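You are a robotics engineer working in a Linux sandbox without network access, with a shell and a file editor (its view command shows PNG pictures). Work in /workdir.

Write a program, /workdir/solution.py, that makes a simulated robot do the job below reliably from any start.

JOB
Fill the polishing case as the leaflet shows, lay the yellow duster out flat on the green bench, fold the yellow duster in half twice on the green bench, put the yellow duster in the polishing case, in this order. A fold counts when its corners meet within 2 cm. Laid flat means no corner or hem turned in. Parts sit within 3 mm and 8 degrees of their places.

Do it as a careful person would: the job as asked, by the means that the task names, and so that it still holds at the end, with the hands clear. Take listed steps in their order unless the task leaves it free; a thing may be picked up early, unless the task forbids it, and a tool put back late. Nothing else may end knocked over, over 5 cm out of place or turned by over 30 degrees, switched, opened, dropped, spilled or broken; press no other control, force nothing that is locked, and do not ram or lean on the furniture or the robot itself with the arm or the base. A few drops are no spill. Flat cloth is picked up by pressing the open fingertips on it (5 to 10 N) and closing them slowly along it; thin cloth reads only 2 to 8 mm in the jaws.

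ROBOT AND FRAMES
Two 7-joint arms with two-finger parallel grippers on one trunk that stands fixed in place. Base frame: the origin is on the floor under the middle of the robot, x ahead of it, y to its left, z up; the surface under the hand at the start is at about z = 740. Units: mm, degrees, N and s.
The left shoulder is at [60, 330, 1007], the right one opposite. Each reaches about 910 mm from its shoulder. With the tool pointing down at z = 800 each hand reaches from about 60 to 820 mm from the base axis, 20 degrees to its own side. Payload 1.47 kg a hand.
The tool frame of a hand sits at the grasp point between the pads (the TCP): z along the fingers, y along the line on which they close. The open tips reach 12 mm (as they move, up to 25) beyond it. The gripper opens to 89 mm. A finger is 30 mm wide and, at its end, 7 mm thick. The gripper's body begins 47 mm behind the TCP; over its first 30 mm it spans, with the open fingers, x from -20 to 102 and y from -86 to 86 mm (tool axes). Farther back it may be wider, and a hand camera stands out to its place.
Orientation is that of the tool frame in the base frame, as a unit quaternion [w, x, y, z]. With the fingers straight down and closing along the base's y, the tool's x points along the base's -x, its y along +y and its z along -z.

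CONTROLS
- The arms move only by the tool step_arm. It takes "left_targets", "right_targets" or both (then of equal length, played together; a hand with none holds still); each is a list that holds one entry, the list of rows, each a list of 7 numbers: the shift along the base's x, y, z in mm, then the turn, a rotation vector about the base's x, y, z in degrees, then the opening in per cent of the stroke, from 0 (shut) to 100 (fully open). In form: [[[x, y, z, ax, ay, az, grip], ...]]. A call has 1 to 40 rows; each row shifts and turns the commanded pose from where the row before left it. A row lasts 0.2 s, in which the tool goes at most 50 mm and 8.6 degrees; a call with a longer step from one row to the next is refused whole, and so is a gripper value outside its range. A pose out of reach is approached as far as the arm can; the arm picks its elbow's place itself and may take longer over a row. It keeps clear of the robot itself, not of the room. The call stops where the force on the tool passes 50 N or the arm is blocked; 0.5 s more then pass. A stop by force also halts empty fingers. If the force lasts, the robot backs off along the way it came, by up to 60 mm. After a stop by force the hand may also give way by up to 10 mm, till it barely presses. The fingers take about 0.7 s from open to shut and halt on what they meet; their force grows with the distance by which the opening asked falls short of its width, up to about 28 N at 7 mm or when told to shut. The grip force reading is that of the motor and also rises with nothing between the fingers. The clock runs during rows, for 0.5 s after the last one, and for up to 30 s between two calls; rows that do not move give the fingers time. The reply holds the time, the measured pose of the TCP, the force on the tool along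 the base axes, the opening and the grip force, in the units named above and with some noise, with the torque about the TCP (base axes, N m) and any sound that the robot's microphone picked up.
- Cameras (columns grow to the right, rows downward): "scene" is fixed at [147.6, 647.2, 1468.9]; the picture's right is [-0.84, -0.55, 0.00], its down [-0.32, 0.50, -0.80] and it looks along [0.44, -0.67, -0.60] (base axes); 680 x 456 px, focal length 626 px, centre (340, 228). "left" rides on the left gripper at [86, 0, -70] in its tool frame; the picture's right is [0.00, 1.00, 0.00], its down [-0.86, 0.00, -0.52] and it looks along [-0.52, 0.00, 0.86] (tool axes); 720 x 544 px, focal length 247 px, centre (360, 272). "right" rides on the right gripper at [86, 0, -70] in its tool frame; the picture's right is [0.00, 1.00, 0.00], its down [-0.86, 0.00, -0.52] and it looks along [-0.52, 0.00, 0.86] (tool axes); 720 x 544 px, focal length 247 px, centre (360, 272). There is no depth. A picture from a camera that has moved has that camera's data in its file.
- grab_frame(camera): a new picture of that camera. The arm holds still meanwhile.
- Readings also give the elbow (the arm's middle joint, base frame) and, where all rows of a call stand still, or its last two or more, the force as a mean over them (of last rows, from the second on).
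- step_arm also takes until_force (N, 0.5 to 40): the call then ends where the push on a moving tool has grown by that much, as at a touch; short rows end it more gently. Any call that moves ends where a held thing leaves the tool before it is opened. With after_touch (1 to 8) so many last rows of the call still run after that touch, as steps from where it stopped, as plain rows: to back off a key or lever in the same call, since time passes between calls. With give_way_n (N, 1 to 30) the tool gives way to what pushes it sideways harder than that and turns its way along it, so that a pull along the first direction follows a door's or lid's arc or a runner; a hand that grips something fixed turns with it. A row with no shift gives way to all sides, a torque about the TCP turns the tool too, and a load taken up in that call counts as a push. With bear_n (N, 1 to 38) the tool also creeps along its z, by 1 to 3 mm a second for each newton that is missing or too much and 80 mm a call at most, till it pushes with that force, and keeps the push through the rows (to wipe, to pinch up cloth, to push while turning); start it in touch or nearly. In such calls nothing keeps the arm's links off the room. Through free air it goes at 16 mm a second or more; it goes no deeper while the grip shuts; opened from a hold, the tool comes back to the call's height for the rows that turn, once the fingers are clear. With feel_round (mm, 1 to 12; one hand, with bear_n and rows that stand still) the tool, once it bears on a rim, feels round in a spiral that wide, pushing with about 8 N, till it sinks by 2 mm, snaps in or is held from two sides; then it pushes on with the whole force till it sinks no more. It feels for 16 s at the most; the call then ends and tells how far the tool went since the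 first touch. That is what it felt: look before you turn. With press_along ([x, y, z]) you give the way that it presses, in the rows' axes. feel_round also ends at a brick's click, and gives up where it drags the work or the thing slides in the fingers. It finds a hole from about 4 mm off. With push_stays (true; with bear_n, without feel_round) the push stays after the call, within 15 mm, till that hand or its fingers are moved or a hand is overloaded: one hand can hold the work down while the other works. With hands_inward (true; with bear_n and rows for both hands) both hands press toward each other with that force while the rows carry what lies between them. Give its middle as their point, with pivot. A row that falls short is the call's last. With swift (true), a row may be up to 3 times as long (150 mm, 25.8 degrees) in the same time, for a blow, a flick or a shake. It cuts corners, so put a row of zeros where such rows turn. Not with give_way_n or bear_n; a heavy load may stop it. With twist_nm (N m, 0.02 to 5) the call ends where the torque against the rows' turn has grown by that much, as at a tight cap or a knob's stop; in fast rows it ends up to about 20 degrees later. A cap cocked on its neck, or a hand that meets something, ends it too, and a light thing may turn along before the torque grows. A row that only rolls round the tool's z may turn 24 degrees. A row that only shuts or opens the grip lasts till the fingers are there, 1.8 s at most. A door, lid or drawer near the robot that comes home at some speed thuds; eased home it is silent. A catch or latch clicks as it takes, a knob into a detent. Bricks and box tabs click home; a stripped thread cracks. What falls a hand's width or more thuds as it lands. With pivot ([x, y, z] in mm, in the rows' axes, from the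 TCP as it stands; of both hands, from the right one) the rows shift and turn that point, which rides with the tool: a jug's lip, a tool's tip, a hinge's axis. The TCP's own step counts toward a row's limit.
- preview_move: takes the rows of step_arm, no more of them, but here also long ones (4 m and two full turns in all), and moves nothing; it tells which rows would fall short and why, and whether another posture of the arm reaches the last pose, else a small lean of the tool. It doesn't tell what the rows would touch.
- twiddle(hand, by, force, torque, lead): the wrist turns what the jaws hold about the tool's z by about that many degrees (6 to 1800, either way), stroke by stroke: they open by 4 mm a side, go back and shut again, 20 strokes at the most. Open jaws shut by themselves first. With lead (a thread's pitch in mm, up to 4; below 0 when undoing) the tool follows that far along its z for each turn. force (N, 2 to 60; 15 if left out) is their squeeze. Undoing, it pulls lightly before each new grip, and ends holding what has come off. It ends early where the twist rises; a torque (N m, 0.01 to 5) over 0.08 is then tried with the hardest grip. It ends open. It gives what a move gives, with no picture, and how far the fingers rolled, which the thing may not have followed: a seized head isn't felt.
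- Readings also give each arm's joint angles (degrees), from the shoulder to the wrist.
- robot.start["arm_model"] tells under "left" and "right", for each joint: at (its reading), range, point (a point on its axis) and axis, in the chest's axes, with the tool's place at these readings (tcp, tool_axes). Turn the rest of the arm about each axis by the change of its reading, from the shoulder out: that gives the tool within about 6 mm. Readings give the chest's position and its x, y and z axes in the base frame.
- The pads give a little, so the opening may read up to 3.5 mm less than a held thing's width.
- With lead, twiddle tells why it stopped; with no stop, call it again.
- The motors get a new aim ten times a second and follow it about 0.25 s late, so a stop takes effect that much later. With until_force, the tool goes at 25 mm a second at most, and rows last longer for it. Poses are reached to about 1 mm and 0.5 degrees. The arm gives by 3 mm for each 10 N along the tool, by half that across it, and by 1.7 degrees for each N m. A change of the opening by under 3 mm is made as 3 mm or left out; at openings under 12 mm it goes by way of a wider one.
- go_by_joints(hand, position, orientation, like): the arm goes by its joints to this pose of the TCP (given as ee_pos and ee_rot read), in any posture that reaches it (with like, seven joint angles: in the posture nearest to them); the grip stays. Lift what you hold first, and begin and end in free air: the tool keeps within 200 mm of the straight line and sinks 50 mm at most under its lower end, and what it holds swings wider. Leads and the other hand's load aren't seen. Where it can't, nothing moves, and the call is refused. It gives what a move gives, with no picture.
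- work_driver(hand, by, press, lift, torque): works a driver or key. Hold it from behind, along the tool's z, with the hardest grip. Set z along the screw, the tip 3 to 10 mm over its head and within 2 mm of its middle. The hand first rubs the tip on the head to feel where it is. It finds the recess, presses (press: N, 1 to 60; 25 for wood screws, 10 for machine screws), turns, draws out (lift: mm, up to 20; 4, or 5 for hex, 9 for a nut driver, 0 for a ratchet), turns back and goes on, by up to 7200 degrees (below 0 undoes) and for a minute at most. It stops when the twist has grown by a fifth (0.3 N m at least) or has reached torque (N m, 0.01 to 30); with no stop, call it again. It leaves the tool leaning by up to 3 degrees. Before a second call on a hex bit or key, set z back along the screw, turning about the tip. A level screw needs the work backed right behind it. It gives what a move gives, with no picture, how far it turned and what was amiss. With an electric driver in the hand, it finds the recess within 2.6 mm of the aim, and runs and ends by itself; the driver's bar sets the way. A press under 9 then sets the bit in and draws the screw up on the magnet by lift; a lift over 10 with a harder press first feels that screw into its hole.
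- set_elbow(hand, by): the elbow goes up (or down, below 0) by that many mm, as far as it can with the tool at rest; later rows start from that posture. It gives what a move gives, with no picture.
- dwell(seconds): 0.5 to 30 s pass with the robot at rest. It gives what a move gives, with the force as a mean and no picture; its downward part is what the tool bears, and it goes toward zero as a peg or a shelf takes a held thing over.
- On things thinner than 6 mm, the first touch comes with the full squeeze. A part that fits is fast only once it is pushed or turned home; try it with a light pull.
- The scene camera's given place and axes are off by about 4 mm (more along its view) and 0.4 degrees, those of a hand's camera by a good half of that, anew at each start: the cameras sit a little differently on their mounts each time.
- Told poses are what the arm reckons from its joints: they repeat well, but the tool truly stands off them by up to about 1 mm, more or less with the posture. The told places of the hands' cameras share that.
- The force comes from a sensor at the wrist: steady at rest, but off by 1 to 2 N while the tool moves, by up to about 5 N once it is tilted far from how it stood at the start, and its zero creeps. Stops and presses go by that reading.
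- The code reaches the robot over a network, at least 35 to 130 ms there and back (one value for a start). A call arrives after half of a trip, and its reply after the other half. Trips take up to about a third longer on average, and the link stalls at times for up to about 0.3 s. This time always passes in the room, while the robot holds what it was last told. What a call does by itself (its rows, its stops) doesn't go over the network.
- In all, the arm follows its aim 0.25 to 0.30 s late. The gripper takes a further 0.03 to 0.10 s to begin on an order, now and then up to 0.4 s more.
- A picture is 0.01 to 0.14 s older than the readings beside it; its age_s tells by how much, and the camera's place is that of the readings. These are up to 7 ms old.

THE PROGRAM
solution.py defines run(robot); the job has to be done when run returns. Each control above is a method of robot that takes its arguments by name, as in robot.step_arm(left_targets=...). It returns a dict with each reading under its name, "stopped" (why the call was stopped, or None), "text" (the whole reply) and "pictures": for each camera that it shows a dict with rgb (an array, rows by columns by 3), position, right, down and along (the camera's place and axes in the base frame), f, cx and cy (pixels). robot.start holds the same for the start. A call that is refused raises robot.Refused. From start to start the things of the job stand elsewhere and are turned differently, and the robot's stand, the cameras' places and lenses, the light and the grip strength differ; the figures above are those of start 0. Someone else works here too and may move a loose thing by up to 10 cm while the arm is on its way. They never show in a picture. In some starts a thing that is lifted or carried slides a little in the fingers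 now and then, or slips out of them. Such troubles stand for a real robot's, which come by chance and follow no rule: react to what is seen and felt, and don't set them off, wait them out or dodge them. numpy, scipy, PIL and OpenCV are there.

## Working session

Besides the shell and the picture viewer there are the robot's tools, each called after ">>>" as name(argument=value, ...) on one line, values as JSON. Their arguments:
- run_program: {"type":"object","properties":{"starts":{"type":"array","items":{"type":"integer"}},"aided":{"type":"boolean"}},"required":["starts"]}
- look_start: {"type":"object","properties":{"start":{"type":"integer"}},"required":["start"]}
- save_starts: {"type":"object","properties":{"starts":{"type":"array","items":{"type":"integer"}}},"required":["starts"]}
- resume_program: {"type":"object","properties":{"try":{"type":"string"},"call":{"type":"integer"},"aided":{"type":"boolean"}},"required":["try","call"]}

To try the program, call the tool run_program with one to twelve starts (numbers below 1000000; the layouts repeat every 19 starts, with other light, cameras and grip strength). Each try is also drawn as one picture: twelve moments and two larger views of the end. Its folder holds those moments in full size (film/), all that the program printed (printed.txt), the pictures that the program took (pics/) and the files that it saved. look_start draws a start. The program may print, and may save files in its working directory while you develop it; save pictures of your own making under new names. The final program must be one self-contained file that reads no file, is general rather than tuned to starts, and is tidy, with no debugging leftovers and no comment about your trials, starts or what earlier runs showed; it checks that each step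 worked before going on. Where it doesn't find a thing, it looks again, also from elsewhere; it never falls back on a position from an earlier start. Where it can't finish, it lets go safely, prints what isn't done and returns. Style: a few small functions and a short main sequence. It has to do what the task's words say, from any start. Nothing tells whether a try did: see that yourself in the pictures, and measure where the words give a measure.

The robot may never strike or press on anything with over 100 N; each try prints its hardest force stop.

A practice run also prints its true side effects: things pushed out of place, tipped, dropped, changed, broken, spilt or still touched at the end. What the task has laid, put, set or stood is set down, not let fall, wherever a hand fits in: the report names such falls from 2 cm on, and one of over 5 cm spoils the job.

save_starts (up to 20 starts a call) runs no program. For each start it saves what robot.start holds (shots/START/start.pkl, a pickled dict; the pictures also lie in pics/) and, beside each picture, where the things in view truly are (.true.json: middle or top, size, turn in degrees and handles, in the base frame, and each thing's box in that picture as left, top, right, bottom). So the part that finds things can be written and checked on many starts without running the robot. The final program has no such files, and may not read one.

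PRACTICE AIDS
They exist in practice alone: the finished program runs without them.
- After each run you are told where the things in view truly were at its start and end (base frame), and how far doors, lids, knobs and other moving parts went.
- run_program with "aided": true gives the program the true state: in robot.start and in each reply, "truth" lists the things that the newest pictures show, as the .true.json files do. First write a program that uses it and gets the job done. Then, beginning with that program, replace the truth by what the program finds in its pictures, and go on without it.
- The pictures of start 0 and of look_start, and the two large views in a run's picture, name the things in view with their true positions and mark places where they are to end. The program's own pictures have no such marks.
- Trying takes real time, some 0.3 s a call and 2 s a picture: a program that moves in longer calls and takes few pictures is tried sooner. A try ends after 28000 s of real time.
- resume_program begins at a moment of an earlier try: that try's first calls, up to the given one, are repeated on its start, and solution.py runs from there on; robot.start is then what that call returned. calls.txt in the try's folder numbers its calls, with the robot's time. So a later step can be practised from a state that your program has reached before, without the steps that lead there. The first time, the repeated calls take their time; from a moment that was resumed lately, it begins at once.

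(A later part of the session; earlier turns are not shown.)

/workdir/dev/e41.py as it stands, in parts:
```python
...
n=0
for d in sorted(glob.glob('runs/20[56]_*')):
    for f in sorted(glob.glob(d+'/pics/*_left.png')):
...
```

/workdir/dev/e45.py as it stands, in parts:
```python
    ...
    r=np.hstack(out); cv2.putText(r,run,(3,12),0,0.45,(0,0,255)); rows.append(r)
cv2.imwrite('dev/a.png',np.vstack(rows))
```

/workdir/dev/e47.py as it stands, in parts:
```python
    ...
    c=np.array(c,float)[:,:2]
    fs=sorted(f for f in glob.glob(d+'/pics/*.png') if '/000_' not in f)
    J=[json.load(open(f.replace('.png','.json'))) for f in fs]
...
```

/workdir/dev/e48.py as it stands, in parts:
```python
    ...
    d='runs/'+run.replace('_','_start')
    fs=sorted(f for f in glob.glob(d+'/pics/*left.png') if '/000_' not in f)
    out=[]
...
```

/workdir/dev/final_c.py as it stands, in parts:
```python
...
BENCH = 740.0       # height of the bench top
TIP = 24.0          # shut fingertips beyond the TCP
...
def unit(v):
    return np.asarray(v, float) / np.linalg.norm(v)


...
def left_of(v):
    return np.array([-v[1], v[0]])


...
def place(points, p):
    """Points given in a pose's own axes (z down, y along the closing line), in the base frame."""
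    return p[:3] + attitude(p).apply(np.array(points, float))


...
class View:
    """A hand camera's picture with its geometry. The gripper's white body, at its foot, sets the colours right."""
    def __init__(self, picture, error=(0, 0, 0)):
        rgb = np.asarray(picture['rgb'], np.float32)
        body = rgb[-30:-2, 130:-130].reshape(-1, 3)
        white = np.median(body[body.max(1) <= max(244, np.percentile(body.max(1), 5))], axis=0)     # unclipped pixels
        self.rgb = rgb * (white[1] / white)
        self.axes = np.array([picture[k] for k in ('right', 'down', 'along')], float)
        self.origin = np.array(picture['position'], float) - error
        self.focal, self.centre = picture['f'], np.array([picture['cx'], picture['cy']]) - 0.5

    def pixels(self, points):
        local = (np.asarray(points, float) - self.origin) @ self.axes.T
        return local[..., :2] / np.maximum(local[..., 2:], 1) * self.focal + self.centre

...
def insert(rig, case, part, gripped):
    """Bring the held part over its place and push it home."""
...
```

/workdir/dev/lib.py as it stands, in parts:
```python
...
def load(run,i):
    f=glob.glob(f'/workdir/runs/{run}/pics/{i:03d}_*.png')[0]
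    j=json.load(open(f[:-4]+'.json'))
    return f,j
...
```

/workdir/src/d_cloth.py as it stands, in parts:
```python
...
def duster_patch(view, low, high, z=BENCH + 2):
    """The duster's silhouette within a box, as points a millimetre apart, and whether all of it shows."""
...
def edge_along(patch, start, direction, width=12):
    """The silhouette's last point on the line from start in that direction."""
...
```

```bash
cd /workdir; for d in runs/20[4-9]_* runs/21[0-3]_*; do l=$(grep -hE "^F2|; case" $d/printed.txt | tail -1 | cut -c1-200); [ -n "$l" ] && echo "${d#runs/} $l"; done | tail -70
```

```text
205_start319 F2 [17] -10,10 -2,14 -7,15; F2 [17] -11,9 -4,13 -10,14; case [12] -12,3 -5,1 -11,1; 
205_start320 F2 [13] -9,5 -8,9 -11,6; F2 [14] -9,4 -8,11 -11,6; case [13] -10,2 -7,4 -13,1; 
205_start321 F2 [16] -9,12 -7,9 -14,7; F2 [16] -10,10 -9,12 -15,6; case [16] -10,7 -10,0 -16,-2; 
205_start322 F2 [13] -9,5 3,2 0,6; F2 [15] -8,6 4,5 0,8; case [15] -9,2 4,-4 -1,0; 
205_start323 F2 [15] -7,5 0,7 -8,13; F2 [16] -6,5 1,8 -7,14; case [12] -8,1 -2,-6 -11,0; 
205_start324 F2 [20] -8,5 12,5 7,8; F2 [24] -8,5 13,9^11 9,11; case [21] -11,3 9,-1 5,3; 
205_start325 F2 [17] -12,7 -7,6 -16,2; F2 [16] -11,8 -10,-1 -16,3; F2 [15] -11,7 -11,-3 -15,2; F2 [15] -11,7 -13,-6 -15,2; F2 [20] -11,7 -17,-11 -15,2; Not done: put it in the case (the folded duster does not slid
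205_start326 F2 [15] -10,3 3,3 -2,4; F2 [14] -10,2 3,3 -1,4; case [15] -9,3 2,-6 -2,-4; 
205_start327 F2 [10] -9,4 0,3 -3,5; F2 [11] -10,5 -1,5 -4,7; case [12] -11,1 -2,-6 -6,-3; 
205_start328 F2 [12] -11,3 -7,3 -11,3; F2 [14] -11,5 -8,7 -11,7; case [13] -12,1 -8,-2 -12,-1; 
205_start329 F2 [13] -9,7 3,2 0,5; F2 [15] -9,7 3,4 0,7; case [17] -9,6 3,-5 0,-1; 
205_start330 F2 [11] -9,6 -3,5 -6,4; F2 [11] -9,6 -3,7 -6,6; case [11] -10,2 -4,-6 -8,-5; 
206_start332 F2 [15] -8,5 -14,-4 -15,-2; F2 [18] -8,5 -14,1^11 -16,1; case [17] -9,4 -15,-8 -16,-5; 
206_start333 F2 [11] -7,6 1,-1 -3,1; F2 [14] -7,4 1,3^9 -2,4; case [14] -10,4 -2,-7 -5,-5; 
206_start334 F2 [16] -10,7 6,8 1,10; F2 [18] -10,7 7,10 1,11; case [18] -10,5 7,3 1,4; 
206_start335 F2 [20] -9,6 -14,-5 -20,3; F2 [25] -9,9 -15,3^14 -20,11^9; case [20] -8,5 -13,-7 -20,1; 
206_start336 F2 [12] -7,9 1,0 -5,4; F2 [14] -8,9 1,3 -5,7; case [18] -10,4 0,-10 -6,-6; 
206_start337 F2 [16] -12,9 3,6 -4,7; F2 [17] -12,10 3,9 -4,8; case [20] -11,7 3,-7 -5,-4; 
206_start338 F2 [12] -10,3 -2,-1^9 -8,2; F2 [11] -10,5 -3,2 -9,5; case [13] -11,1 -5,-10 -10,-6; 
206_start339 F2 [14] -10,4 -1,-5 -8,-4; F2 [17] -11,4 -3,0^12 -9,-3; case [18] -12,3 -5,-13 -12,-11; 
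206_start340 F2 [12] -10,4 1,3 -3,3; F2 [13] -10,5 1,6 -3,6; case [15] -13,3 -1,-5 -7,-4; 
206_start341 F2 [13] -5,12 3,5 0,7; F2 [15] -5,11 3,7^9 0,9; case [17] -6,7 2,-8 -2,-5; 
206_start342 F2 [12] -6,6 5,3 -1,3; F2 [14] -5,5 6,4 0,5; case [15] -7,2 4,-7 -4,-6; 
209_start346 F2 [52] -8,5 41,7^17 37,-4^17; F2 [51] -9,5 37,7^21 35,-2^22; hung [[9, -5, 0], [46, 2, 21], [44, -7, 22]] T1 [369, 536, 731]
213_start367 F2 [17] -9,10 7,6 3,9; F2 [20] -9,9 9,9 4,11; case [19] -8,11 10,5 5,9; 
213_start368 F2 [15] -8,6 0,-6 -4,-6; F2 [24] -9,9 -2,6^23 -7,7^22; case [18] -12,5 -2,-10 -9,-9; 
213_start369 F2 [13] -10,9 -1,0 -2,2; F2 [14] -9,8 0,3 -2,4; case [17] -8,11 1,-3 -2,-1; 
213_start370 F2 [19] -8,17 -2,12 -8,15; F2 [19] -7,14^-10 -2,13 -8,15; case [15] -7,13 -2,2 -8,6; 
213_start371 F2 [17] -7,5 -14,3 -16,4; F2 [17] -6,6 -14,6 -15,7; case [15] -6,5 -14,2 -15,3; 
213_start373 F2 [23] -8,10 9,-4 2,-5^9; F2 [23] -6,8 6,-2^11 -1,-2^10; case [24] -7,10 7,-9 -2,-9; 
213_start374 F2 [19] -18,1 -11,-5 -17,-9; F2 [20] -18,2 -11,-3 -16,-6^10; case [24] -18,1 -12,-13 -18,-16; 
213_start377 F2 [11] -9,6 -6,1 -11,2; F2 [10] -8,5 -6,3 -10,2; case [12] -9,4 -6,-3 -12,-1; 
213_start378 F2 [13] -8,10 1,5 -4,5; F2 [13] -8,9 1,8 -3,7; case [14] -7,7 1,-4 -4,-4; 
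213_start379 F2 [17] -10,11 -1,-3 -3,2; F2 [18] -8,10 0,1^9 -2,5; case [20] -10,8 -1,-9 -4,-6; 
```

```bash
cd /workdir; cat > dev/e49.py <<'E'
import json,numpy as np,glob,sys
exec(''.join(open('src/%s.py'%n).read() for n in ('a_core',)))
np.set_printoptions(linewidth=200,suppress=True)
for d in sorted(glob.glob('runs/20[3-7]_*')+glob.glob('runs/213_*')):
    try: Pr={p[0]:p for p in map(json.loads,open(d+'/probes.txt'))}
    except Exception: continue
    if not all(k in Pr for k in ('b','b0','pat','mid')): continue
    way=unit(np.array(Pr['b0'][7])-np.array(Pr['b0'][6])); 
    def rel(k):
        c=np.array(Pr[k][1]); h=np.array(Pr[k][2][:3]); return np.c_[(c[:,:2]-h[:2])@way,c[:,2]-h[2]]
    b=rel('b'); m=rel('mid'); c=np.array(Pr['pat'][1]); a=c[:,:2]@way
    s=(a[2]+a[3]-a[0]-a[1])/2
    cb=np.array(Pr['b'][1])[:,:2]@way
    print(d[5:8],d[-3:],'s %5.1f'%s,'near-hand %4.0f'%b[:2,0].mean(),'tail',b[2:].round().ravel(),'len %.0f'%np.linalg.norm(b[2:],axis=1).mean(),'land %4.0f'%((c[2:,:2]-np.array(Pr['b'][2][:2]))@way).mean(),'near slid %.0f'%(a[:2]-cb[:2]).mean(),'gaps',Pr['b'][4])
E
python3 dev/e49.py
```

```text
205 319 s  -1.4 near-hand   46 tail [-2. -3.  1.  5.] len 4 land   46 near slid 1 gaps [4.7, 4.0]
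205 320 s   4.6 near-hand   50 tail [-4. -6.  5. 17.] len 13 land   57 near slid 2 gaps [5.2, 4.1]
205 321 s   5.8 near-hand   48 tail [-3. -3.  6. 19.] len 12 land   54 near slid 1 gaps [4.0, 3.6]
205 322 s  -6.1 near-hand   47 tail [-3. -3. -1.  4.] len 4 land   44 near slid 3 gaps [4.8, 11.5]
205 323 s  -0.1 near-hand   47 tail [-1. -2. -1.  3.] len 3 land   49 near slid 2 gaps [4.8, 2.0]
205 324 s -13.8 near-hand   55 tail [-2. -5. -1.  1.] len 3 land   43 near slid 1 gaps [4.8, 3.6]
205 325 s   6.7 near-hand   39 tail [-1. -1. -0.  3.] len 2 land   47 near slid 0 gaps [4.0, 11.6]
205 326 s  -5.7 near-hand   46 tail [-2. -2. -0.  4.] len 3 land   42 near slid 2 gaps [4.4, 3.5]
205 327 s  -3.2 near-hand   46 tail [-2. -3.  1.  3.] len 3 land   45 near slid 2 gaps [4.8, 3.6]
205 328 s   3.4 near-hand   43 tail [-3. -3. -0.  4.] len 4 land   48 near slid 1 gaps [4.8, 4.1]
205 329 s  -6.0 near-hand   49 tail [-2. -3. -1.  4.] len 4 land   45 near slid 3 gaps [6.4, 3.6]
205 330 s  -0.2 near-hand   41 tail [-3. -2. -2.  1.] len 3 land   43 near slid 2 gaps [5.9, 3.5]
206 332 s  11.0 near-hand   46 tail [-3. -3. -0.  4.] len 4 land   58 near slid 1 gaps [4.4, 3.7]
206 333 s  -2.1 near-hand   46 tail [-2. -2. -1.  3.] len 3 land   45 near slid 1 gaps [4.8, 11.5]
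206 334 s  -9.0 near-hand   50 tail [-3. -4. -2.  2.] len 4 land   42 near slid 2 gaps [6.1, 4.0]
206 335 s  12.9 near-hand   39 tail [-2. -3.  0.  3.] len 3 land   52 near slid 1 gaps [4.4, 2.1]
206 336 s  -1.3 near-hand   44 tail [-3. -3. -1.  3.] len 4 land   45 near slid 2 gaps [5.2, 11.9]
206 337 s  -5.7 near-hand   46 tail [-2. -8. -2. 18.] len 13 land   43 near slid 2 gaps [7.8, 3.7]
206 338 s   0.1 near-hand   41 tail [-2. -2. -1.  3.] len 3 land   43 near slid 2 gaps [4.4, 11.2]
206 339 s   0.1 near-hand   43 tail [-3. -4.  7. 18.] len 12 land   46 near slid 2 gaps [4.0, 12.0]
206 340 s  -4.1 near-hand   49 tail [-3. -2. -1.  3.] len 3 land   47 near slid 2 gaps [4.1, 3.5]
206 341 s  -4.0 near-hand   46 tail [-2. -2. -1.  2.] len 3 land   41 near slid -0 gaps [4.8, 1.5]
206 342 s  -5.0 near-hand   47 tail [-4. -4. -1.  2.] len 4 land   44 near slid 2 gaps [4.4, 4.8]
```

```bash
cd /workdir; cat > dev/e50.py <<'E'
import json,numpy as np,glob,sys,cv2,pickle
exec(''.join(open('src/%s.py'%n).read() for n in ('a_core','b_see','c_case','d_cloth')))
def V(f):
    j=json.load(open(f.replace('.png','.json'))); j['rgb']=cv2.imread(f)[...,::-1]
    return View(j)
D=[]
for d in sorted(glob.glob('runs/20[56]_*')):
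    try: Pr={p[0]:p for p in map(json.loads,open(d+'/probes.txt'))}
    except Exception: continue
    if not all(k in Pr for k in ('b','b0','pat','mid')): continue
    fs=sorted(f for f in glob.glob(d+'/pics/*.png') if '/000_' not in f)
    J=[json.load(open(f.replace('.png','.json'))) for f in fs]
    i=[i for i,(f,j) in enumerate(zip(fs,J)) if 'right' in f and j['position'][2]<880 and j['along'][1]>0.6 and abs(j['right'][2])>0.2][-1]
    D.append((d,Pr,fs[i-1],fs[i],fs[i+1],fs[i+2]))
pickle.dump(D,open('dev/e50.pkl','wb'))
rows=[]
for d,Pr,ml,mr,b,l2 in D:
    if d[-3:] in ('320','324','332','335','327'):
        r=np.hstack([cv2.imread(f)[130:400,160:560] for f in (ml,b,l2)]); cv2.putText(r,d[-3:],(3,15),0,0.5,(0,0,255)); rows.append(r)
cv2.imwrite('dev/a.png',np.vstack(rows))
E
python3 dev/e50.py
```

```text
(no output)
```

View /workdir/dev/a.png

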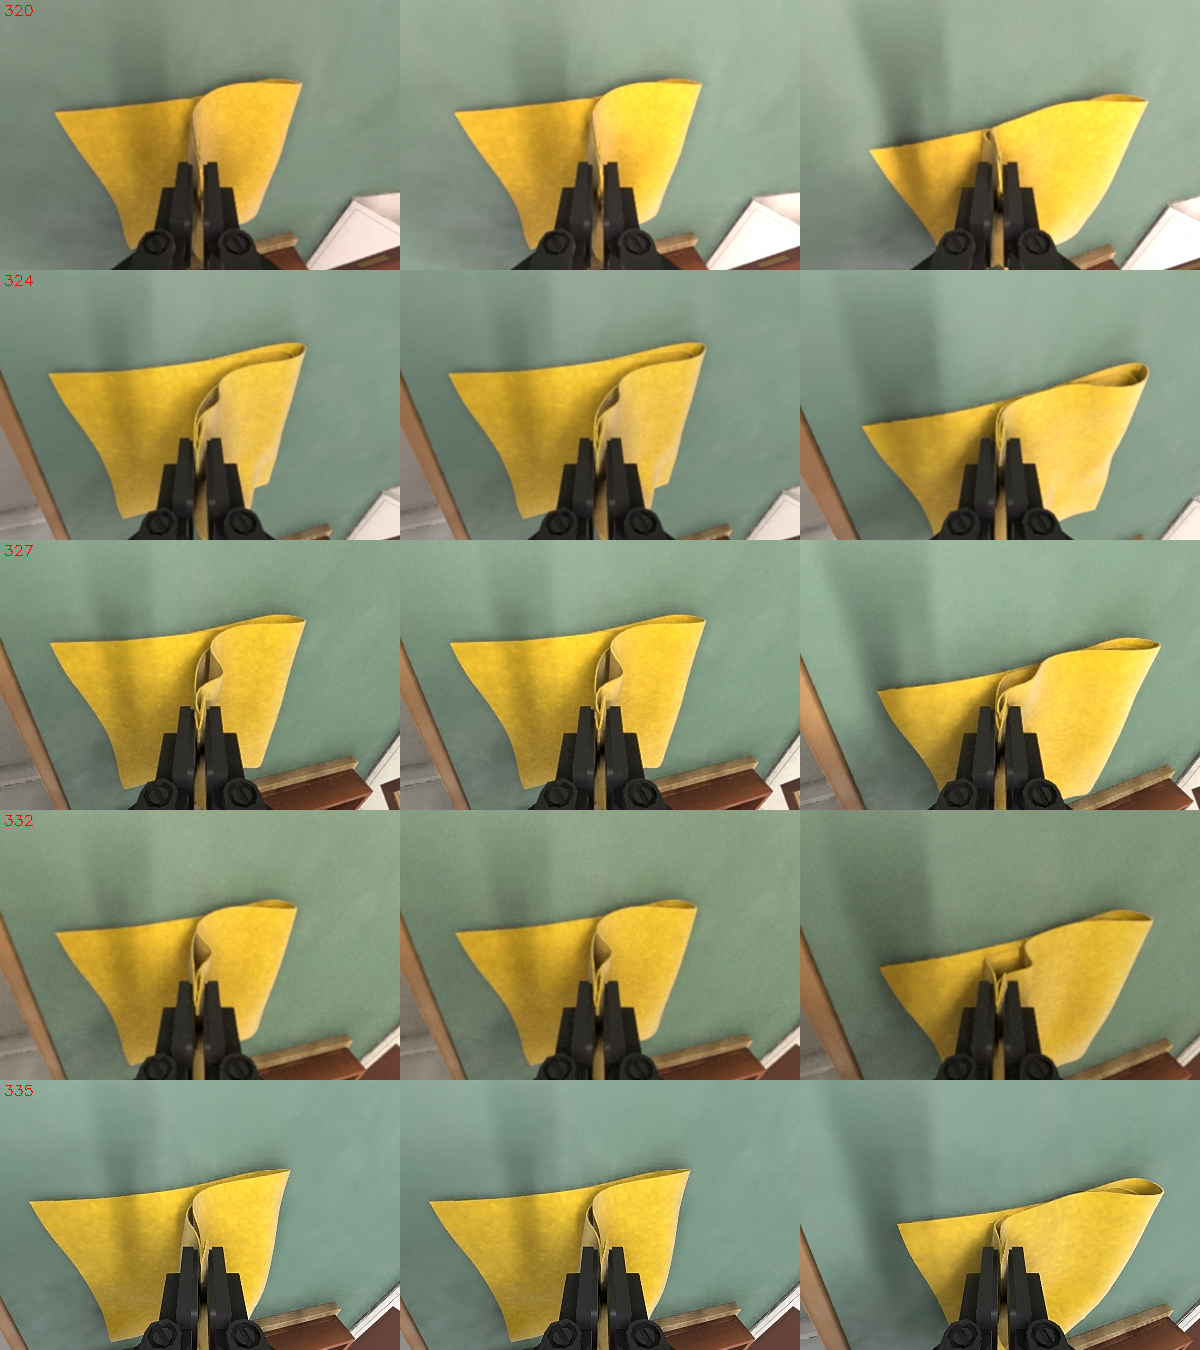

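```bash
cd /workdir; cat > dev/e51.py <<'E'
import json,numpy as np,glob,sys,cv2,pickle
exec(''.join(open('src/%s.py'%n).read() for n in ('a_core','b_see','c_case','d_cloth')))
np.set_printoptions(linewidth=200,suppress=True)
def V(f):
    j=json.load(open(f.replace('.png','.json'))); j['rgb']=cv2.imread(f)[...,::-1]
    return View(j)
R=[];ims=[]
for d,Pr,ml,mr,b,l2 in pickle.load(open('dev/e50.pkl','rb')):
    way=unit(np.array(Pr['b0'][7])-np.array(Pr['b0'][6])); across=left_of(way)
    corners=np.array(Pr['b0'][5]); near=np.array(Pr['b0'][7])
    cands=sorted(glob.glob(d+'/pics/*left.png'))
    hb=np.array(Pr['b'][2]); hm=np.array(Pr['mid'][2])
    def pick(h):
        want=place([86,0,-70-TIP],h)
        return min(cands,key=lambda f:np.linalg.norm(np.array(json.load(open(f.replace('.png','.json')))['position'])-want))
    out=[]
    for f,h,k in ((pick(hm),hm,'mid'),(pick(hb),hb,'b')):
        v=V(f); p=duster_patch(v,near-70,near+70)[0]
        q=p@unit(way-across); c=p[np.argsort(q)[-3:]].mean(0)
        lane=edge_along(p,near,way)
        pf=duster_patch(v,near-(-20,60),near+(230,90),BENCH+6)[0]
        side=(pf-c)@across
        fold=np.sort(((pf-h[:2])@way)[side<20])[3]
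        t=np.array(Pr[k][1])[:2,:2]
        out+=[(c-h[:2])@way,(lane-h[:2])@way,((t-h[:2])@way).mean(),((t-h[:2])@way).max(),fold,(c-h[:2])@across]
    a=np.array(Pr['pat'][1])[:,:2]; e=(a[2]+a[3]-a[0]-a[1])/2
    af=np.array(Pr['case' if 'case' in Pr else 'pat'][1])[:,:2]; ef=(af[2]+af[3]-af[0]-af[1])/2
    L=np.linalg.norm(corners[3]-corners[2])
    R.append([*out,L,e@way,e@across,-ef[0],(hb-hm)[:2]@way]); print(d[-3:],np.round(R[-1],1))
R=np.array(R); pickle.dump(R,open('dev/e51.pkl','wb'))
print(R.mean(0).round(1)); print(R.std(0).round(1))
def reg(cols,y):
    X=np.c_[R[:,cols],np.ones(len(R))]; w=np.linalg.lstsq(X,R[:,y],rcond=None)[0]; r=R[:,y]-X@w
    H=np.diag(X@np.linalg.pinv(X)); print(cols,y,w.round(2),'sd',r.std().round(1),'loo',(r/(1-H)).std().round(1))
for y in (13,15):
  for c in ([6],[7],[8],[6,10],[6,10,12],[0,16],[1,16],[0,4,16]): reg(c,y)
reg([11],14); reg([5],14)
E
python3 dev/e51.py
```

```text
319 [  71.6   70.3   67.8   72.6  -90.4  -20.2   50.1   48.6   46.3   51.2 -120.6  -21.6  309.4   -1.4   -9.4    2.    21.5]
320 [  66.3   64.2   64.2   69.   -89.4  -24.4   52.3   50.    50.3   55.1 -108.2  -24.5  306.9    4.6   -5.4    5.    13.9]
321 [  67.5   65.1   60.8   64.9  -93.4  -30.7   54.8   52.1   47.9   52.  -116.   -23.9  315.3    5.8   -2.5    8.    12.8]
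322 [  79.7   78.6   77.3   80.5  -85.4  -24.3   49.5   48.7   47.1   51.3 -112.2  -22.7  302.8   -6.1   -0.8   -6.    32.3]
323 [  67.4   66.6   68.3   71.1  -85.   -17.1   45.6   45.1   46.8   49.6 -114.7  -22.6  303.    -0.1   -7.5    2.5   21.4]
324 [  66.6   64.7   65.7   68.9  -90.7  -30.4   55.4   53.3   55.5   58.7 -107.8  -23.1  307.2  -13.8   -2.8  -12.5   13.3]
325 [  78.8   77.4   70.    75.1  -86.4  -19.6   46.9   45.7   39.4   44.5 -130.7  -24.5  308.9    6.7    1.8    6.5   30.6]
326 [  71.4   69.3   65.7   70.5  -87.9  -26.    51.9   50.    46.2   51.  -112.5  -24.5  300.8   -5.7   -1.4   -4.5   19.5]
327 [  68.1   66.1   63.1   67.4  -90.5  -31.2   51.4   48.6   46.4   50.7 -118.5  -25.1  310.    -3.2   -1.8   -1.5   16.7]
328 [  68.6   67.2   62.2   68.   -94.4  -20.8   49.4   47.9   43.    48.8 -123.2  -22.5  312.2    3.4   -1.8    4.    19.2]
329 [  68.3   66.7   66.3   70.   -91.1  -24.3   51.4   49.9   48.8   54.2 -116.5  -26.4  302.8   -6.     0.7   -6.    19.1]
330 [  83.    81.8   76.1   79.7  -94.6  -21.2   47.3   45.7   40.8   45.  -129.2  -26.   315.1   -0.2   -1.5    1.    35.8]
332 [  69.5   68.    63.6   67.4  -87.9  -18.3   50.7   49.8   45.9   49.7 -114.4  -22.   300.3   11.     4.5   11.    17.7]
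333 [  74.6   72.7   70.3   73.4  -89.1  -23.9   49.4   47.8   46.    49.2 -120.   -26.1  304.    -2.1    3.3   -1.5   24.2]
334 [  69.9   68.6   66.9   70.6  -92.4  -25.6   54.    51.8   49.8   54.7 -116.   -21.4  309.3   -9.    -4.7   -9.    21.3]
335 [  81.8   80.8   76.9   81.   -79.2  -21.7   42.6   41.9   38.7   42.9 -124.2  -26.4  304.    12.9    2.5   12.5   38.1]
336 [  80.8   78.2   79.9   83.2  -78.5  -30.3   46.7   44.    44.4   48.1 -112.2  -31.   302.1   -1.3    2.6   -2.    37. ]
337 [  69.7   67.2   65.1   70.8  -93.1  -30.4   51.    47.9   46.3   52.1 -114.1  -27.4  308.9   -5.7   -1.4   -4.5   20.8]
338 [  79.7   79.1   77.2   82.   -84.5  -20.8   45.    44.3   41.5   46.3 -121.7  -24.   300.5    0.1    1.     2.    35.8]
339 [  83.6   81.4   77.5   82.3  -91.3  -24.5   49.    46.9   43.4   48.7 -123.2  -25.4  313.3    0.1    6.5    2.5   34.6]
340 [  66.8   64.8   64.    68.8  -92.5  -30.8   51.4   49.1   48.8   53.6 -112.7  -22.   309.3   -4.1   -0.6   -2.5   15.3]
341 [  79.    77.3   79.2   81.8  -76.5  -25.3   45.3   44.2   45.6   48.2 -107.6  -26.3  303.7   -4.     0.4   -3.    33.7]
342 [  76.4   75.5   74.9   77.1  -83.8  -25.1   49.3   48.2   47.3   49.9 -100.3  -22.9  301.6   -5.     0.5   -3.5   29.1]
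[  73.4   71.8   69.7   73.7  -88.2  -24.6   49.6   47.9   45.9   50.2 -116.4  -24.5  306.6   -1.    -0.8    0.    24.5]
[5.9 6.1 6.1 5.7 5.  4.2 3.2 2.8 3.7 3.6 7.  2.2 4.6 6.1 3.6 6.  8.3]
[6] 13 [-0.84 40.7 ] sd 5.5 loo 6.3
[7] 13 [-0.93 43.57] sd 5.5 loo 6.3
[8] 13 [-1.06 47.71] sd 4.7 loo 5.2
[6, 10] 13 [-0.6  -0.3  -6.52] sd 5.1 loo 5.9
[6, 10, 12] 13 [-0.61 -0.3   0.   -7.59] sd 5.1 loo 6.4
[0, 16] 13 [  0.32  -0.08 -22.49] sd 6.0 loo 6.9
[1, 16] 13 [  0.5   -0.22 -31.67] sd 6.0 loo 6.8
[0, 4, 16] 13 [  0.55   0.21  -0.32 -14.67] sd 5.9 loo 7.1
[6] 15 [-0.8  39.72] sd 5.5 loo 6.2
[7] 15 [-0.88 42.26] sd 5.5 loo 6.2
[8] 15 [-1.02 46.78] sd 4.7 loo 5.2
[6, 10] 15 [-0.56 -0.31 -8.23] sd 5.1 loo 5.8
[6, 10, 12] 15 [ -0.65  -0.26   0.12 -33.7 ] sd 5.0 loo 6.3
[0, 16] 15 [  0.39  -0.16 -24.6 ] sd 5.9 loo 6.8
[1, 16] 15 [  0.63  -0.34 -36.72] sd 5.9 loo 6.8
[0, 4, 16] 15 [  0.56   0.16  -0.33 -18.73] sd 5.9 loo 7.1
[11] 14 [ -0.73 -18.58] sd 3.2 loo 3.5
[5] 14 [-0.03 -1.58] sd 3.6 loo 4.0
```

```bash
cd /workdir; python3 - <<'E'
s=open('dev/e51.py').read()
s=s.replace("v=V(f); p=","v=V(f); du=fing(v,h); DU.append(du); v.centre[0]+=du; p=")
s=s.replace("R=[];ims=[]","""R=[];ims=[];DU=[]
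def fing(v,h):
    u,w=v.pixels(h[:3]).round().astype(int)
    g=v.rgb[w+12:w+30,u-45:u+46,0]
    dark=g<(np.percentile(g,10)+np.percentile(g[:,:8],50))/2
    cols=np.flatnonzero(dark.mean(0)>0.5)
    return u-45+(cols[0]+cols[-1])/2-v.pixels(h[:3])[0]
""")
s+="\nprint(np.reshape(DU,(-1,2)).round(1).tolist()); print('vis-truth',(R[:,6]-R[:,8]).std(),(R[:,6]-R[:,9]).std(),(R[:,0]-R[:,3]).std())\n"
open('dev/e52.py','w').write(s)
E
python3 dev/e52.py | tail -23; head -c 1500 runs/214_start386/calls.txt; tail -n 75 runs/214_start386/calls.txt | head -30 | cut -c1-250
```

```text
342 [  76.4   75.4   74.9   77.1  -83.8  -25.1   49.3   48.4   47.3   49.9 -100.2  -22.9  301.6   -5.     0.5   -3.5   29.1]
[  73.9   72.3   69.7   73.7  -87.3  -24.8   49.9   48.2   45.9   50.2 -115.5  -24.6  306.6   -1.    -0.8    0.    24.5]
[6.  6.2 6.1 5.7 5.2 4.3 3.  2.8 3.7 3.6 7.2 2.2 4.6 6.1 3.6 6.  8.3]
[6] 13 [-1.06 51.82] sd 5.2 loo 5.8
[7] 13 [-1.14 53.86] sd 5.2 loo 5.8
[8] 13 [-1.06 47.71] sd 4.7 loo 5.2
[6, 10] 13 [-0.74 -0.36 -5.55] sd 4.6 loo 5.3
[6, 10, 12] 13 [-0.67 -0.39 -0.08 12.64] sd 4.6 loo 5.7
[0, 16] 13 [-0.9   0.77 46.97] sd 5.9 loo 6.8
[1, 16] 13 [-0.7   0.65 34.03] sd 5.9 loo 6.9
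[0, 4, 16] 13 [-1.2  -0.28  1.08 36.62] sd 5.8 loo 6.9
[6] 15 [-1.02 50.81] sd 5.2 loo 5.8
[7] 15 [-1.09 52.72] sd 5.2 loo 5.8
[8] 15 [-1.02 46.78] sd 4.7 loo 5.2
[6, 10] 15 [-0.69 -0.36 -7.67] sd 4.6 loo 5.2
[6, 10, 12] 15 [ -0.71  -0.35   0.03 -13.12] sd 4.6 loo 5.7
[0, 16] 15 [-0.8   0.67 42.54] sd 5.8 loo 6.8
[1, 16] 15 [-0.59  0.54 29.71] sd 5.9 loo 6.9
[0, 4, 16] 15 [-1.14 -0.32  1.03 30.65] sd 5.7 loo 6.9
[11] 14 [ -0.71 -18.19] sd 3.3 loo 3.6
[5] 14 [-0.05 -2.02] sd 3.6 loo 4.0
[[1.9, 1.0], [-1.9, -1.7], [-1.6, -1.1], [2.9, 2.5], [2.3, 2.7], [3.1, 2.6], [2.4, 2.4], [-0.9, -1.2], [-1.2, -1.5], [-0.5, -0.8], [3.7, 4.7], [1.7, 1.5], [-2.1, -2.0], [2.5, 1.7], [1.9, 2.1], [1.7, 1.6], [-1.7, -2.1], [3.9, 3.3], [0.7, 0.7], [-0.9, -0.4], [2.0, 2.6], [2.5, 2.6], [-0.2, 0.6]]
vis-truth 2.043381387414701 1.555099182127898 1.9949938172695592
1 5.1 s go_by_joints
2 9.9 s go_by_joints
3 11.3 s step_arm
4 14.7 s step_arm
5 15.9 s step_arm
6 16.0 s grab_frame
7 18.8 s step_arm
8 23.4 s step_arm
9 24.6 s step_arm
10 24.7 s grab_frame
11 25.6 s step_arm
12 31.2 s step_arm
13 32.4 s step_arm
14 32.5 s grab_frame
15 36.4 s step_arm
16 38.4 s step_arm
17 39.6 s step_arm
18 39.7 s grab_frame
19 40.9 s step_arm
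20 43.5 s step_arm
21 44.8 s step_arm
22 44.8 s grab_frame
23 46.3 s step_arm
24 47.3 s step_arm
25 48.5 s step_arm
26 48.6 s grab_frame
27 50.9 s step_arm
28 52.3 s step_arm
29 53.6 s step_arm
30 53.6 s grab_frame
31 55.4 s step_arm
32 56.8 s step_arm
33 58.1 s step_arm
34 58.1 s grab_frame
35 59.7 s step_arm
36 60.8 s step_arm
37 62.0 s step_arm
38 62.0 s grab_frame
39 63.1 s step_arm
40 64.5 s step_arm
41 65.8 s step_arm
42 65.8 s grab_frame
43 69.0 s step_arm
44 71.2 s step_arm
45 72.4 s step_arm
46 72.5 s grab_frame
47 73.7 s step_arm
48 75.7 s step_arm
49 76.9 s step_arm
50 77.0 s grab_frame
51 78.2 s step_arm
52 79.2 s step_arm
53 80.4 s step_arm
54 80.5 s grab_frame
55 82.6 s step_arm
56 83.8 s step_arm
57 85.0 s step_arm
58 85.1 s grab_frame
59 86.4 s step_arm
60 87.5 s step_arm
61 88.7 s step_arm
62 88.8 s grab_frame
63 90.6 s step_arm
64 92.6 s step_arm
65 93.9 s step_arm
66 93.9 s grab_frame
67 97.2 s step_arm
68 99.2 s step_arm
69 100.7 s step_arm
70 102.1 s step_arm
71 104.3 s step_arm
72 105.5 s step_arm
73 105.6 s grab_frame
74 108.3 s step_arm
75 110.5 s step_arm
76 111.7 s step_arm
77 112.7 s step_a269 444.9 s step_arm
270 447.2 s go_by_joints
271 449.8 s step_arm
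272 451.0 s step_arm
273 451.1 s grab_frame
274 452.8 s go_by_joints
275 455.4 s go_by_joints
276 457.4 s step_arm
277 459.1 s step_arm
278 460.3 s step_arm
279 462.7 s step_arm
280 465.3 s step_arm
281 466.6 s step_arm
282 466.6 s grab_frame
283 470.5 s step_arm
284 471.7 s step_arm
285 471.7 s grab_frame
286 473.0 s step_arm
287 473.1 s grab_frame
288 474.5 s step_arm
289 477.6 s step_arm
290 478.6 s step_arm
291 482.2 s step_arm
292 483.6 s step_arm
293 485.6 s step_arm
294 486.4 s step_arm
295 489.5 s step_arm
296 491.8 s go_by_joints
297 492.8 s step_arm
298 495.0 s step_arm
```

```bash
cd /workdir; cat > dev/e53.py <<'E'
import numpy as np,glob,re,json,itertools
np.set_printoptions(linewidth=200,suppress=True)
A={343:[[521,-235],[532,-239],[534,-238],[526,-238]],344:[[465,-134],[479,-136],[464,-143],[462,-140]],348:[[408,-84],[418,-89],[420,-96],[414,-86]],349:[[512,-193],[523,-198],[514,-195],[509,-192]],350:[[485,-136],[493,-144],[501,-148],[497,-144]],351:[[508,-144],[517,-149],[515,-149],[515,-141]],352:[[462,-140],[472,-142],[467,-154],[462,-147]]}
B={353:[[463,-194],[473,-196],[471,-204],[468,-204]],354:[[458,-45],[467,-49],[466,-47],[462,-45]],355:[[508,-150],[518,-157],[518,-148],[512,-147]],356:[[410,-99],[422,-100],[417,-102],[412,-100]],357:[[459,-194],[469,-195],[470,-195],[463,-193]],358:[[357,-136],[369,-140],[372,-152],[367,-148]],359:[[407,-94],[419,-97],[415,-95],[413,-92]],360:[[418,-32],[426,-33],[417,-41],[414,-39]],361:[[464,-139],[473,-141],[470,-148],[465,-147]],362:[[515,-230],[522,-239],[537,-236],[533,-230]],364:[[418,-84],[427,-90],[416,-89],[414,-89]],365:[[520,-85],[532,-91],[521,-97],[525,-91]]}
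C={382:[[458,-151],[469,-156],[472,-151],[465,-149]],383:[[407,-102],[416,-115],[413,-103],[410,-102]],384:[[512,-96],[524,-97],[519,-99],[514,-98]],385:[[421,-35],[431,-40],[415,-48],[413,-44]],386:[[428,-93],[436,-100],[411,-98],[408,-89]],387:[[511,-190],[520,-196],[517,-195],[512,-192]],388:[[500,-150],[509,-155],[501,-155],[490,-145]],389:[[515,-141],[524,-144],[511,-141],[511,-141]],390:[[461,-145],[473,-145],[467,-144],[462,-139]],391:[[459,-189],[464,-203],[479,-194],[468,-192]]}
G={k:np.array([np.array(c)-c[1] for c in v.values()],float) for k,v in dict(a=A,b=B,c=C).items()}
bench={}
for r in ('205','206','213'):
    F,E=[],[]
    for d in sorted(glob.glob('runs/%s_*'%r)):
        t=open(d+'/printed.txt').read()
        f=re.search(r'F2 \[\d+\] (.*?);',t); e=re.search(r'case \[\d+\] (.*?);',t)
        if f and e:
            p=lambda m:np.insert(np.array([[float(x) for x in w.split('^')[0].split(',')] for w in m.group(1).split()]),1,0,axis=0)
            F.append(p(f));E.append(p(e))
    G[r]=np.array(E); bench[r]=np.array(F)
def feats(X): return np.c_[X[:,0]-X[:,1],X[:,3]-X[:,2],(X[:,2]+X[:,3]-X[:,0]-X[:,1])/2]
print('T1-B1, T2-B2, 2-1')
for k,X in G.items(): print(k,len(X),feats(X).mean(0).round(1),feats(X).std(0).round(1))
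for k,X in bench.items(): print('bench',k,len(X),feats(X).mean(0).round(1),feats(X).std(0).round(1))
dl=np.vstack([feats(G[k])-feats(bench[k]) for k in bench]); print('transfer',dl.mean(0).round(1),dl.std(0).round(1))
# model: pooled covariance, means of b+c
res=np.vstack([feats(X)-feats(X).mean(0) for X in G.values()]); m=feats(np.vstack([G['b'],G['c']])).mean(0)
rng=np.random.default_rng(0); N=20000
S=res[rng.integers(len(res),size=N)]*0.95+rng.normal(size=(N,6))*res.std(0)*0.4+m
Dl=dl[rng.integers(len(dl),size=N)]
def spread(f):
    a,b,s=f[:,:2],f[:,2:4],f[:,4:]
    P=np.stack([a/2,-a/2,s-b/2,s+b/2],1); return np.linalg.norm(P[:,:,None]-P[:,None],axis=-1).max((1,2))
for d1 in (0,-2,-4,-6):
  for dy in (-2,0,2):
    print(d1,dy,[ '%.3f/%.3f'%((spread(S+sh)<19.7).mean(),((spread(S+sh)<19.7)&(spread(S+sh-Dl)<19.7)).mean()) for dx in (-2,0,2,4) for sh in [np.array([0,d1,0,d1,dx,dy])]])
for k in (0.85,0.7):
    S2=S.copy(); S2[:,4]=(S[:,4]-m[4])*k+m[4]; sh=np.array([0,-3,0,-3,1,0]); print(k,(spread(S2+sh)<19.7).mean())
E
python3 dev/e53.py
```

```text
T1-B1, T2-B2, 2-1
a 7 [-10.4   4.4  -4.3   5.    0.4  -3.4] [1.8 1.9 2.4 3.2 6.1 4. ]
b 12 [-10.    3.8  -3.5   2.4   1.   -2.9] [1.6 2.5 2.7 1.9 6.  5.2]
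c 10 [-9.4  5.9 -5.2  3.7 -4.   1.2] [2.  4.3 3.4 3.2 9.1 3.9]
205 11 [-10.1   2.8  -5.    1.8   0.7  -3.3] [1.2 1.9 1.6 2.6 5.7 2.6]
206 11 [-9.7  4.1 -5.5  2.9 -0.2 -7.8] [2.  1.8 2.1 1.9 6.2 3.4]
213 10 [-9.2  7.5 -5.1  1.4  0.2 -7.2] [3.4 3.6 2.2 2.  6.2 5.6]
bench 205 11 [-9.1  5.9 -4.5  1.3  1.8  3.3] [1.  2.7 1.7 2.6 5.5 2.8]
bench 206 11 [-8.5  6.5 -5.   2.3  0.8 -1.3] [2.  2.5 1.8 2.1 6.2 3.3]
bench 213 10 [-9.5  8.5 -4.2  1.   0.8 -2.8] [3.  4.1 1.9 2.4 6.2 4.8]
transfer [-0.7 -2.2 -0.7  0.5 -0.9 -5.9] [1.5 1.9 1.1 0.8 1.1 2.7]
0 -2 ['0.863/0.790', '0.884/0.819', '0.879/0.823', '0.848/0.801']
0 0 ['0.869/0.755', '0.896/0.791', '0.893/0.802', '0.869/0.787']
0 2 ['0.863/0.699', '0.894/0.739', '0.895/0.755', '0.875/0.750']
-2 -2 ['0.872/0.820', '0.896/0.850', '0.892/0.851', '0.867/0.829']
-2 0 ['0.880/0.794', '0.906/0.827', '0.902/0.831', '0.880/0.815']
-2 2 ['0.878/0.747', '0.905/0.782', '0.905/0.796', '0.885/0.782']
-4 -2 ['0.868/0.828', '0.897/0.854', '0.895/0.856', '0.875/0.836']
-4 0 ['0.880/0.808', '0.905/0.838', '0.904/0.840', '0.883/0.820']
-4 2 ['0.881/0.767', '0.904/0.798', '0.904/0.805', '0.883/0.787']
-6 -2 ['0.854/0.812', '0.886/0.841', '0.890/0.846', '0.873/0.828']
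-6 0 ['0.870/0.799', '0.896/0.826', '0.897/0.828', '0.878/0.808']
-6 2 ['0.875/0.763', '0.896/0.790', '0.895/0.792', '0.874/0.766']
0.85 0.9495
0.7 0.9783
```

```bash
cd /workdir; for f in runs/205_start319 runs/206_start332 runs/207_* runs/212_start353 runs/213_start367; do echo $f $(grep -h "middle = (ends" $f/solution.py) $(grep -h "follow_near_end(rig, near, way" $f/solution.py | tail -1); done | uniq -f1; cat > dev/e54.py <<'E'
import json,numpy as np,glob
exec(''.join(open('src/%s.py'%n).read() for n in ('a_core',)))
for r in ('205','206','213'):
  A=[]
  for d in sorted(glob.glob('runs/%s_*'%r)):
    try: Pr={p[0]:p for p in list(map(json.loads,open(d+'/probes.txt')))[::-1]}
    except Exception: continue
    if 'F1' not in Pr or 'F2' not in Pr: continue
    c=np.array(Pr['F1'][1])[:,:2]; e=unit(c[2]+c[3]-c[0]-c[1]); f=np.array(Pr['F2'][1])[:,:2]
    g=lambda v:[v@e,v@left_of(e)]
    A.append(g(c[0]-c[1])+g(c[3]-c[2])+g(f[0]-f[1])+g(f[3]-f[2]))
  print(r,np.mean(A,0).round(1),np.std(A,0).round(1))
E
python3 dev/e54.py
```

```text
runs/205_start319
runs/207_start343 near.update(follow_near_end(rig, near, way, lanes['left'] - 3))
runs/212_start353 middle = (ends[0] + ends[1]) / 2 + 2 __pycache__ dev pics runs shots solution.py src start0 left_of(line) # the upper half lands a little long near.update(follow_near_end(rig, near, way, lanes['left'] - 3))
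runs/213_start367 near.update(follow_near_end(rig, near, way, lanes['left']))
205 [-7.9  6.4 -7.2  3.7 -8.5  7.1 -4.5  2. ] [1.8 1.5 1.5 2.  1.  2.7 1.7 2.6]
206 [-7.2  6.5 -7.1  3.1 -7.8  7.3 -4.7  2.8] [1.9 1.6 1.7 1.8 2.2 2.5 1.7 2.2]
213 [-8.   7.  -7.5  3.9 -8.5  9.4 -4.1  1.4] [1.5 2.2 2.6 1.8 3.3 4.  2.  2.3]
```

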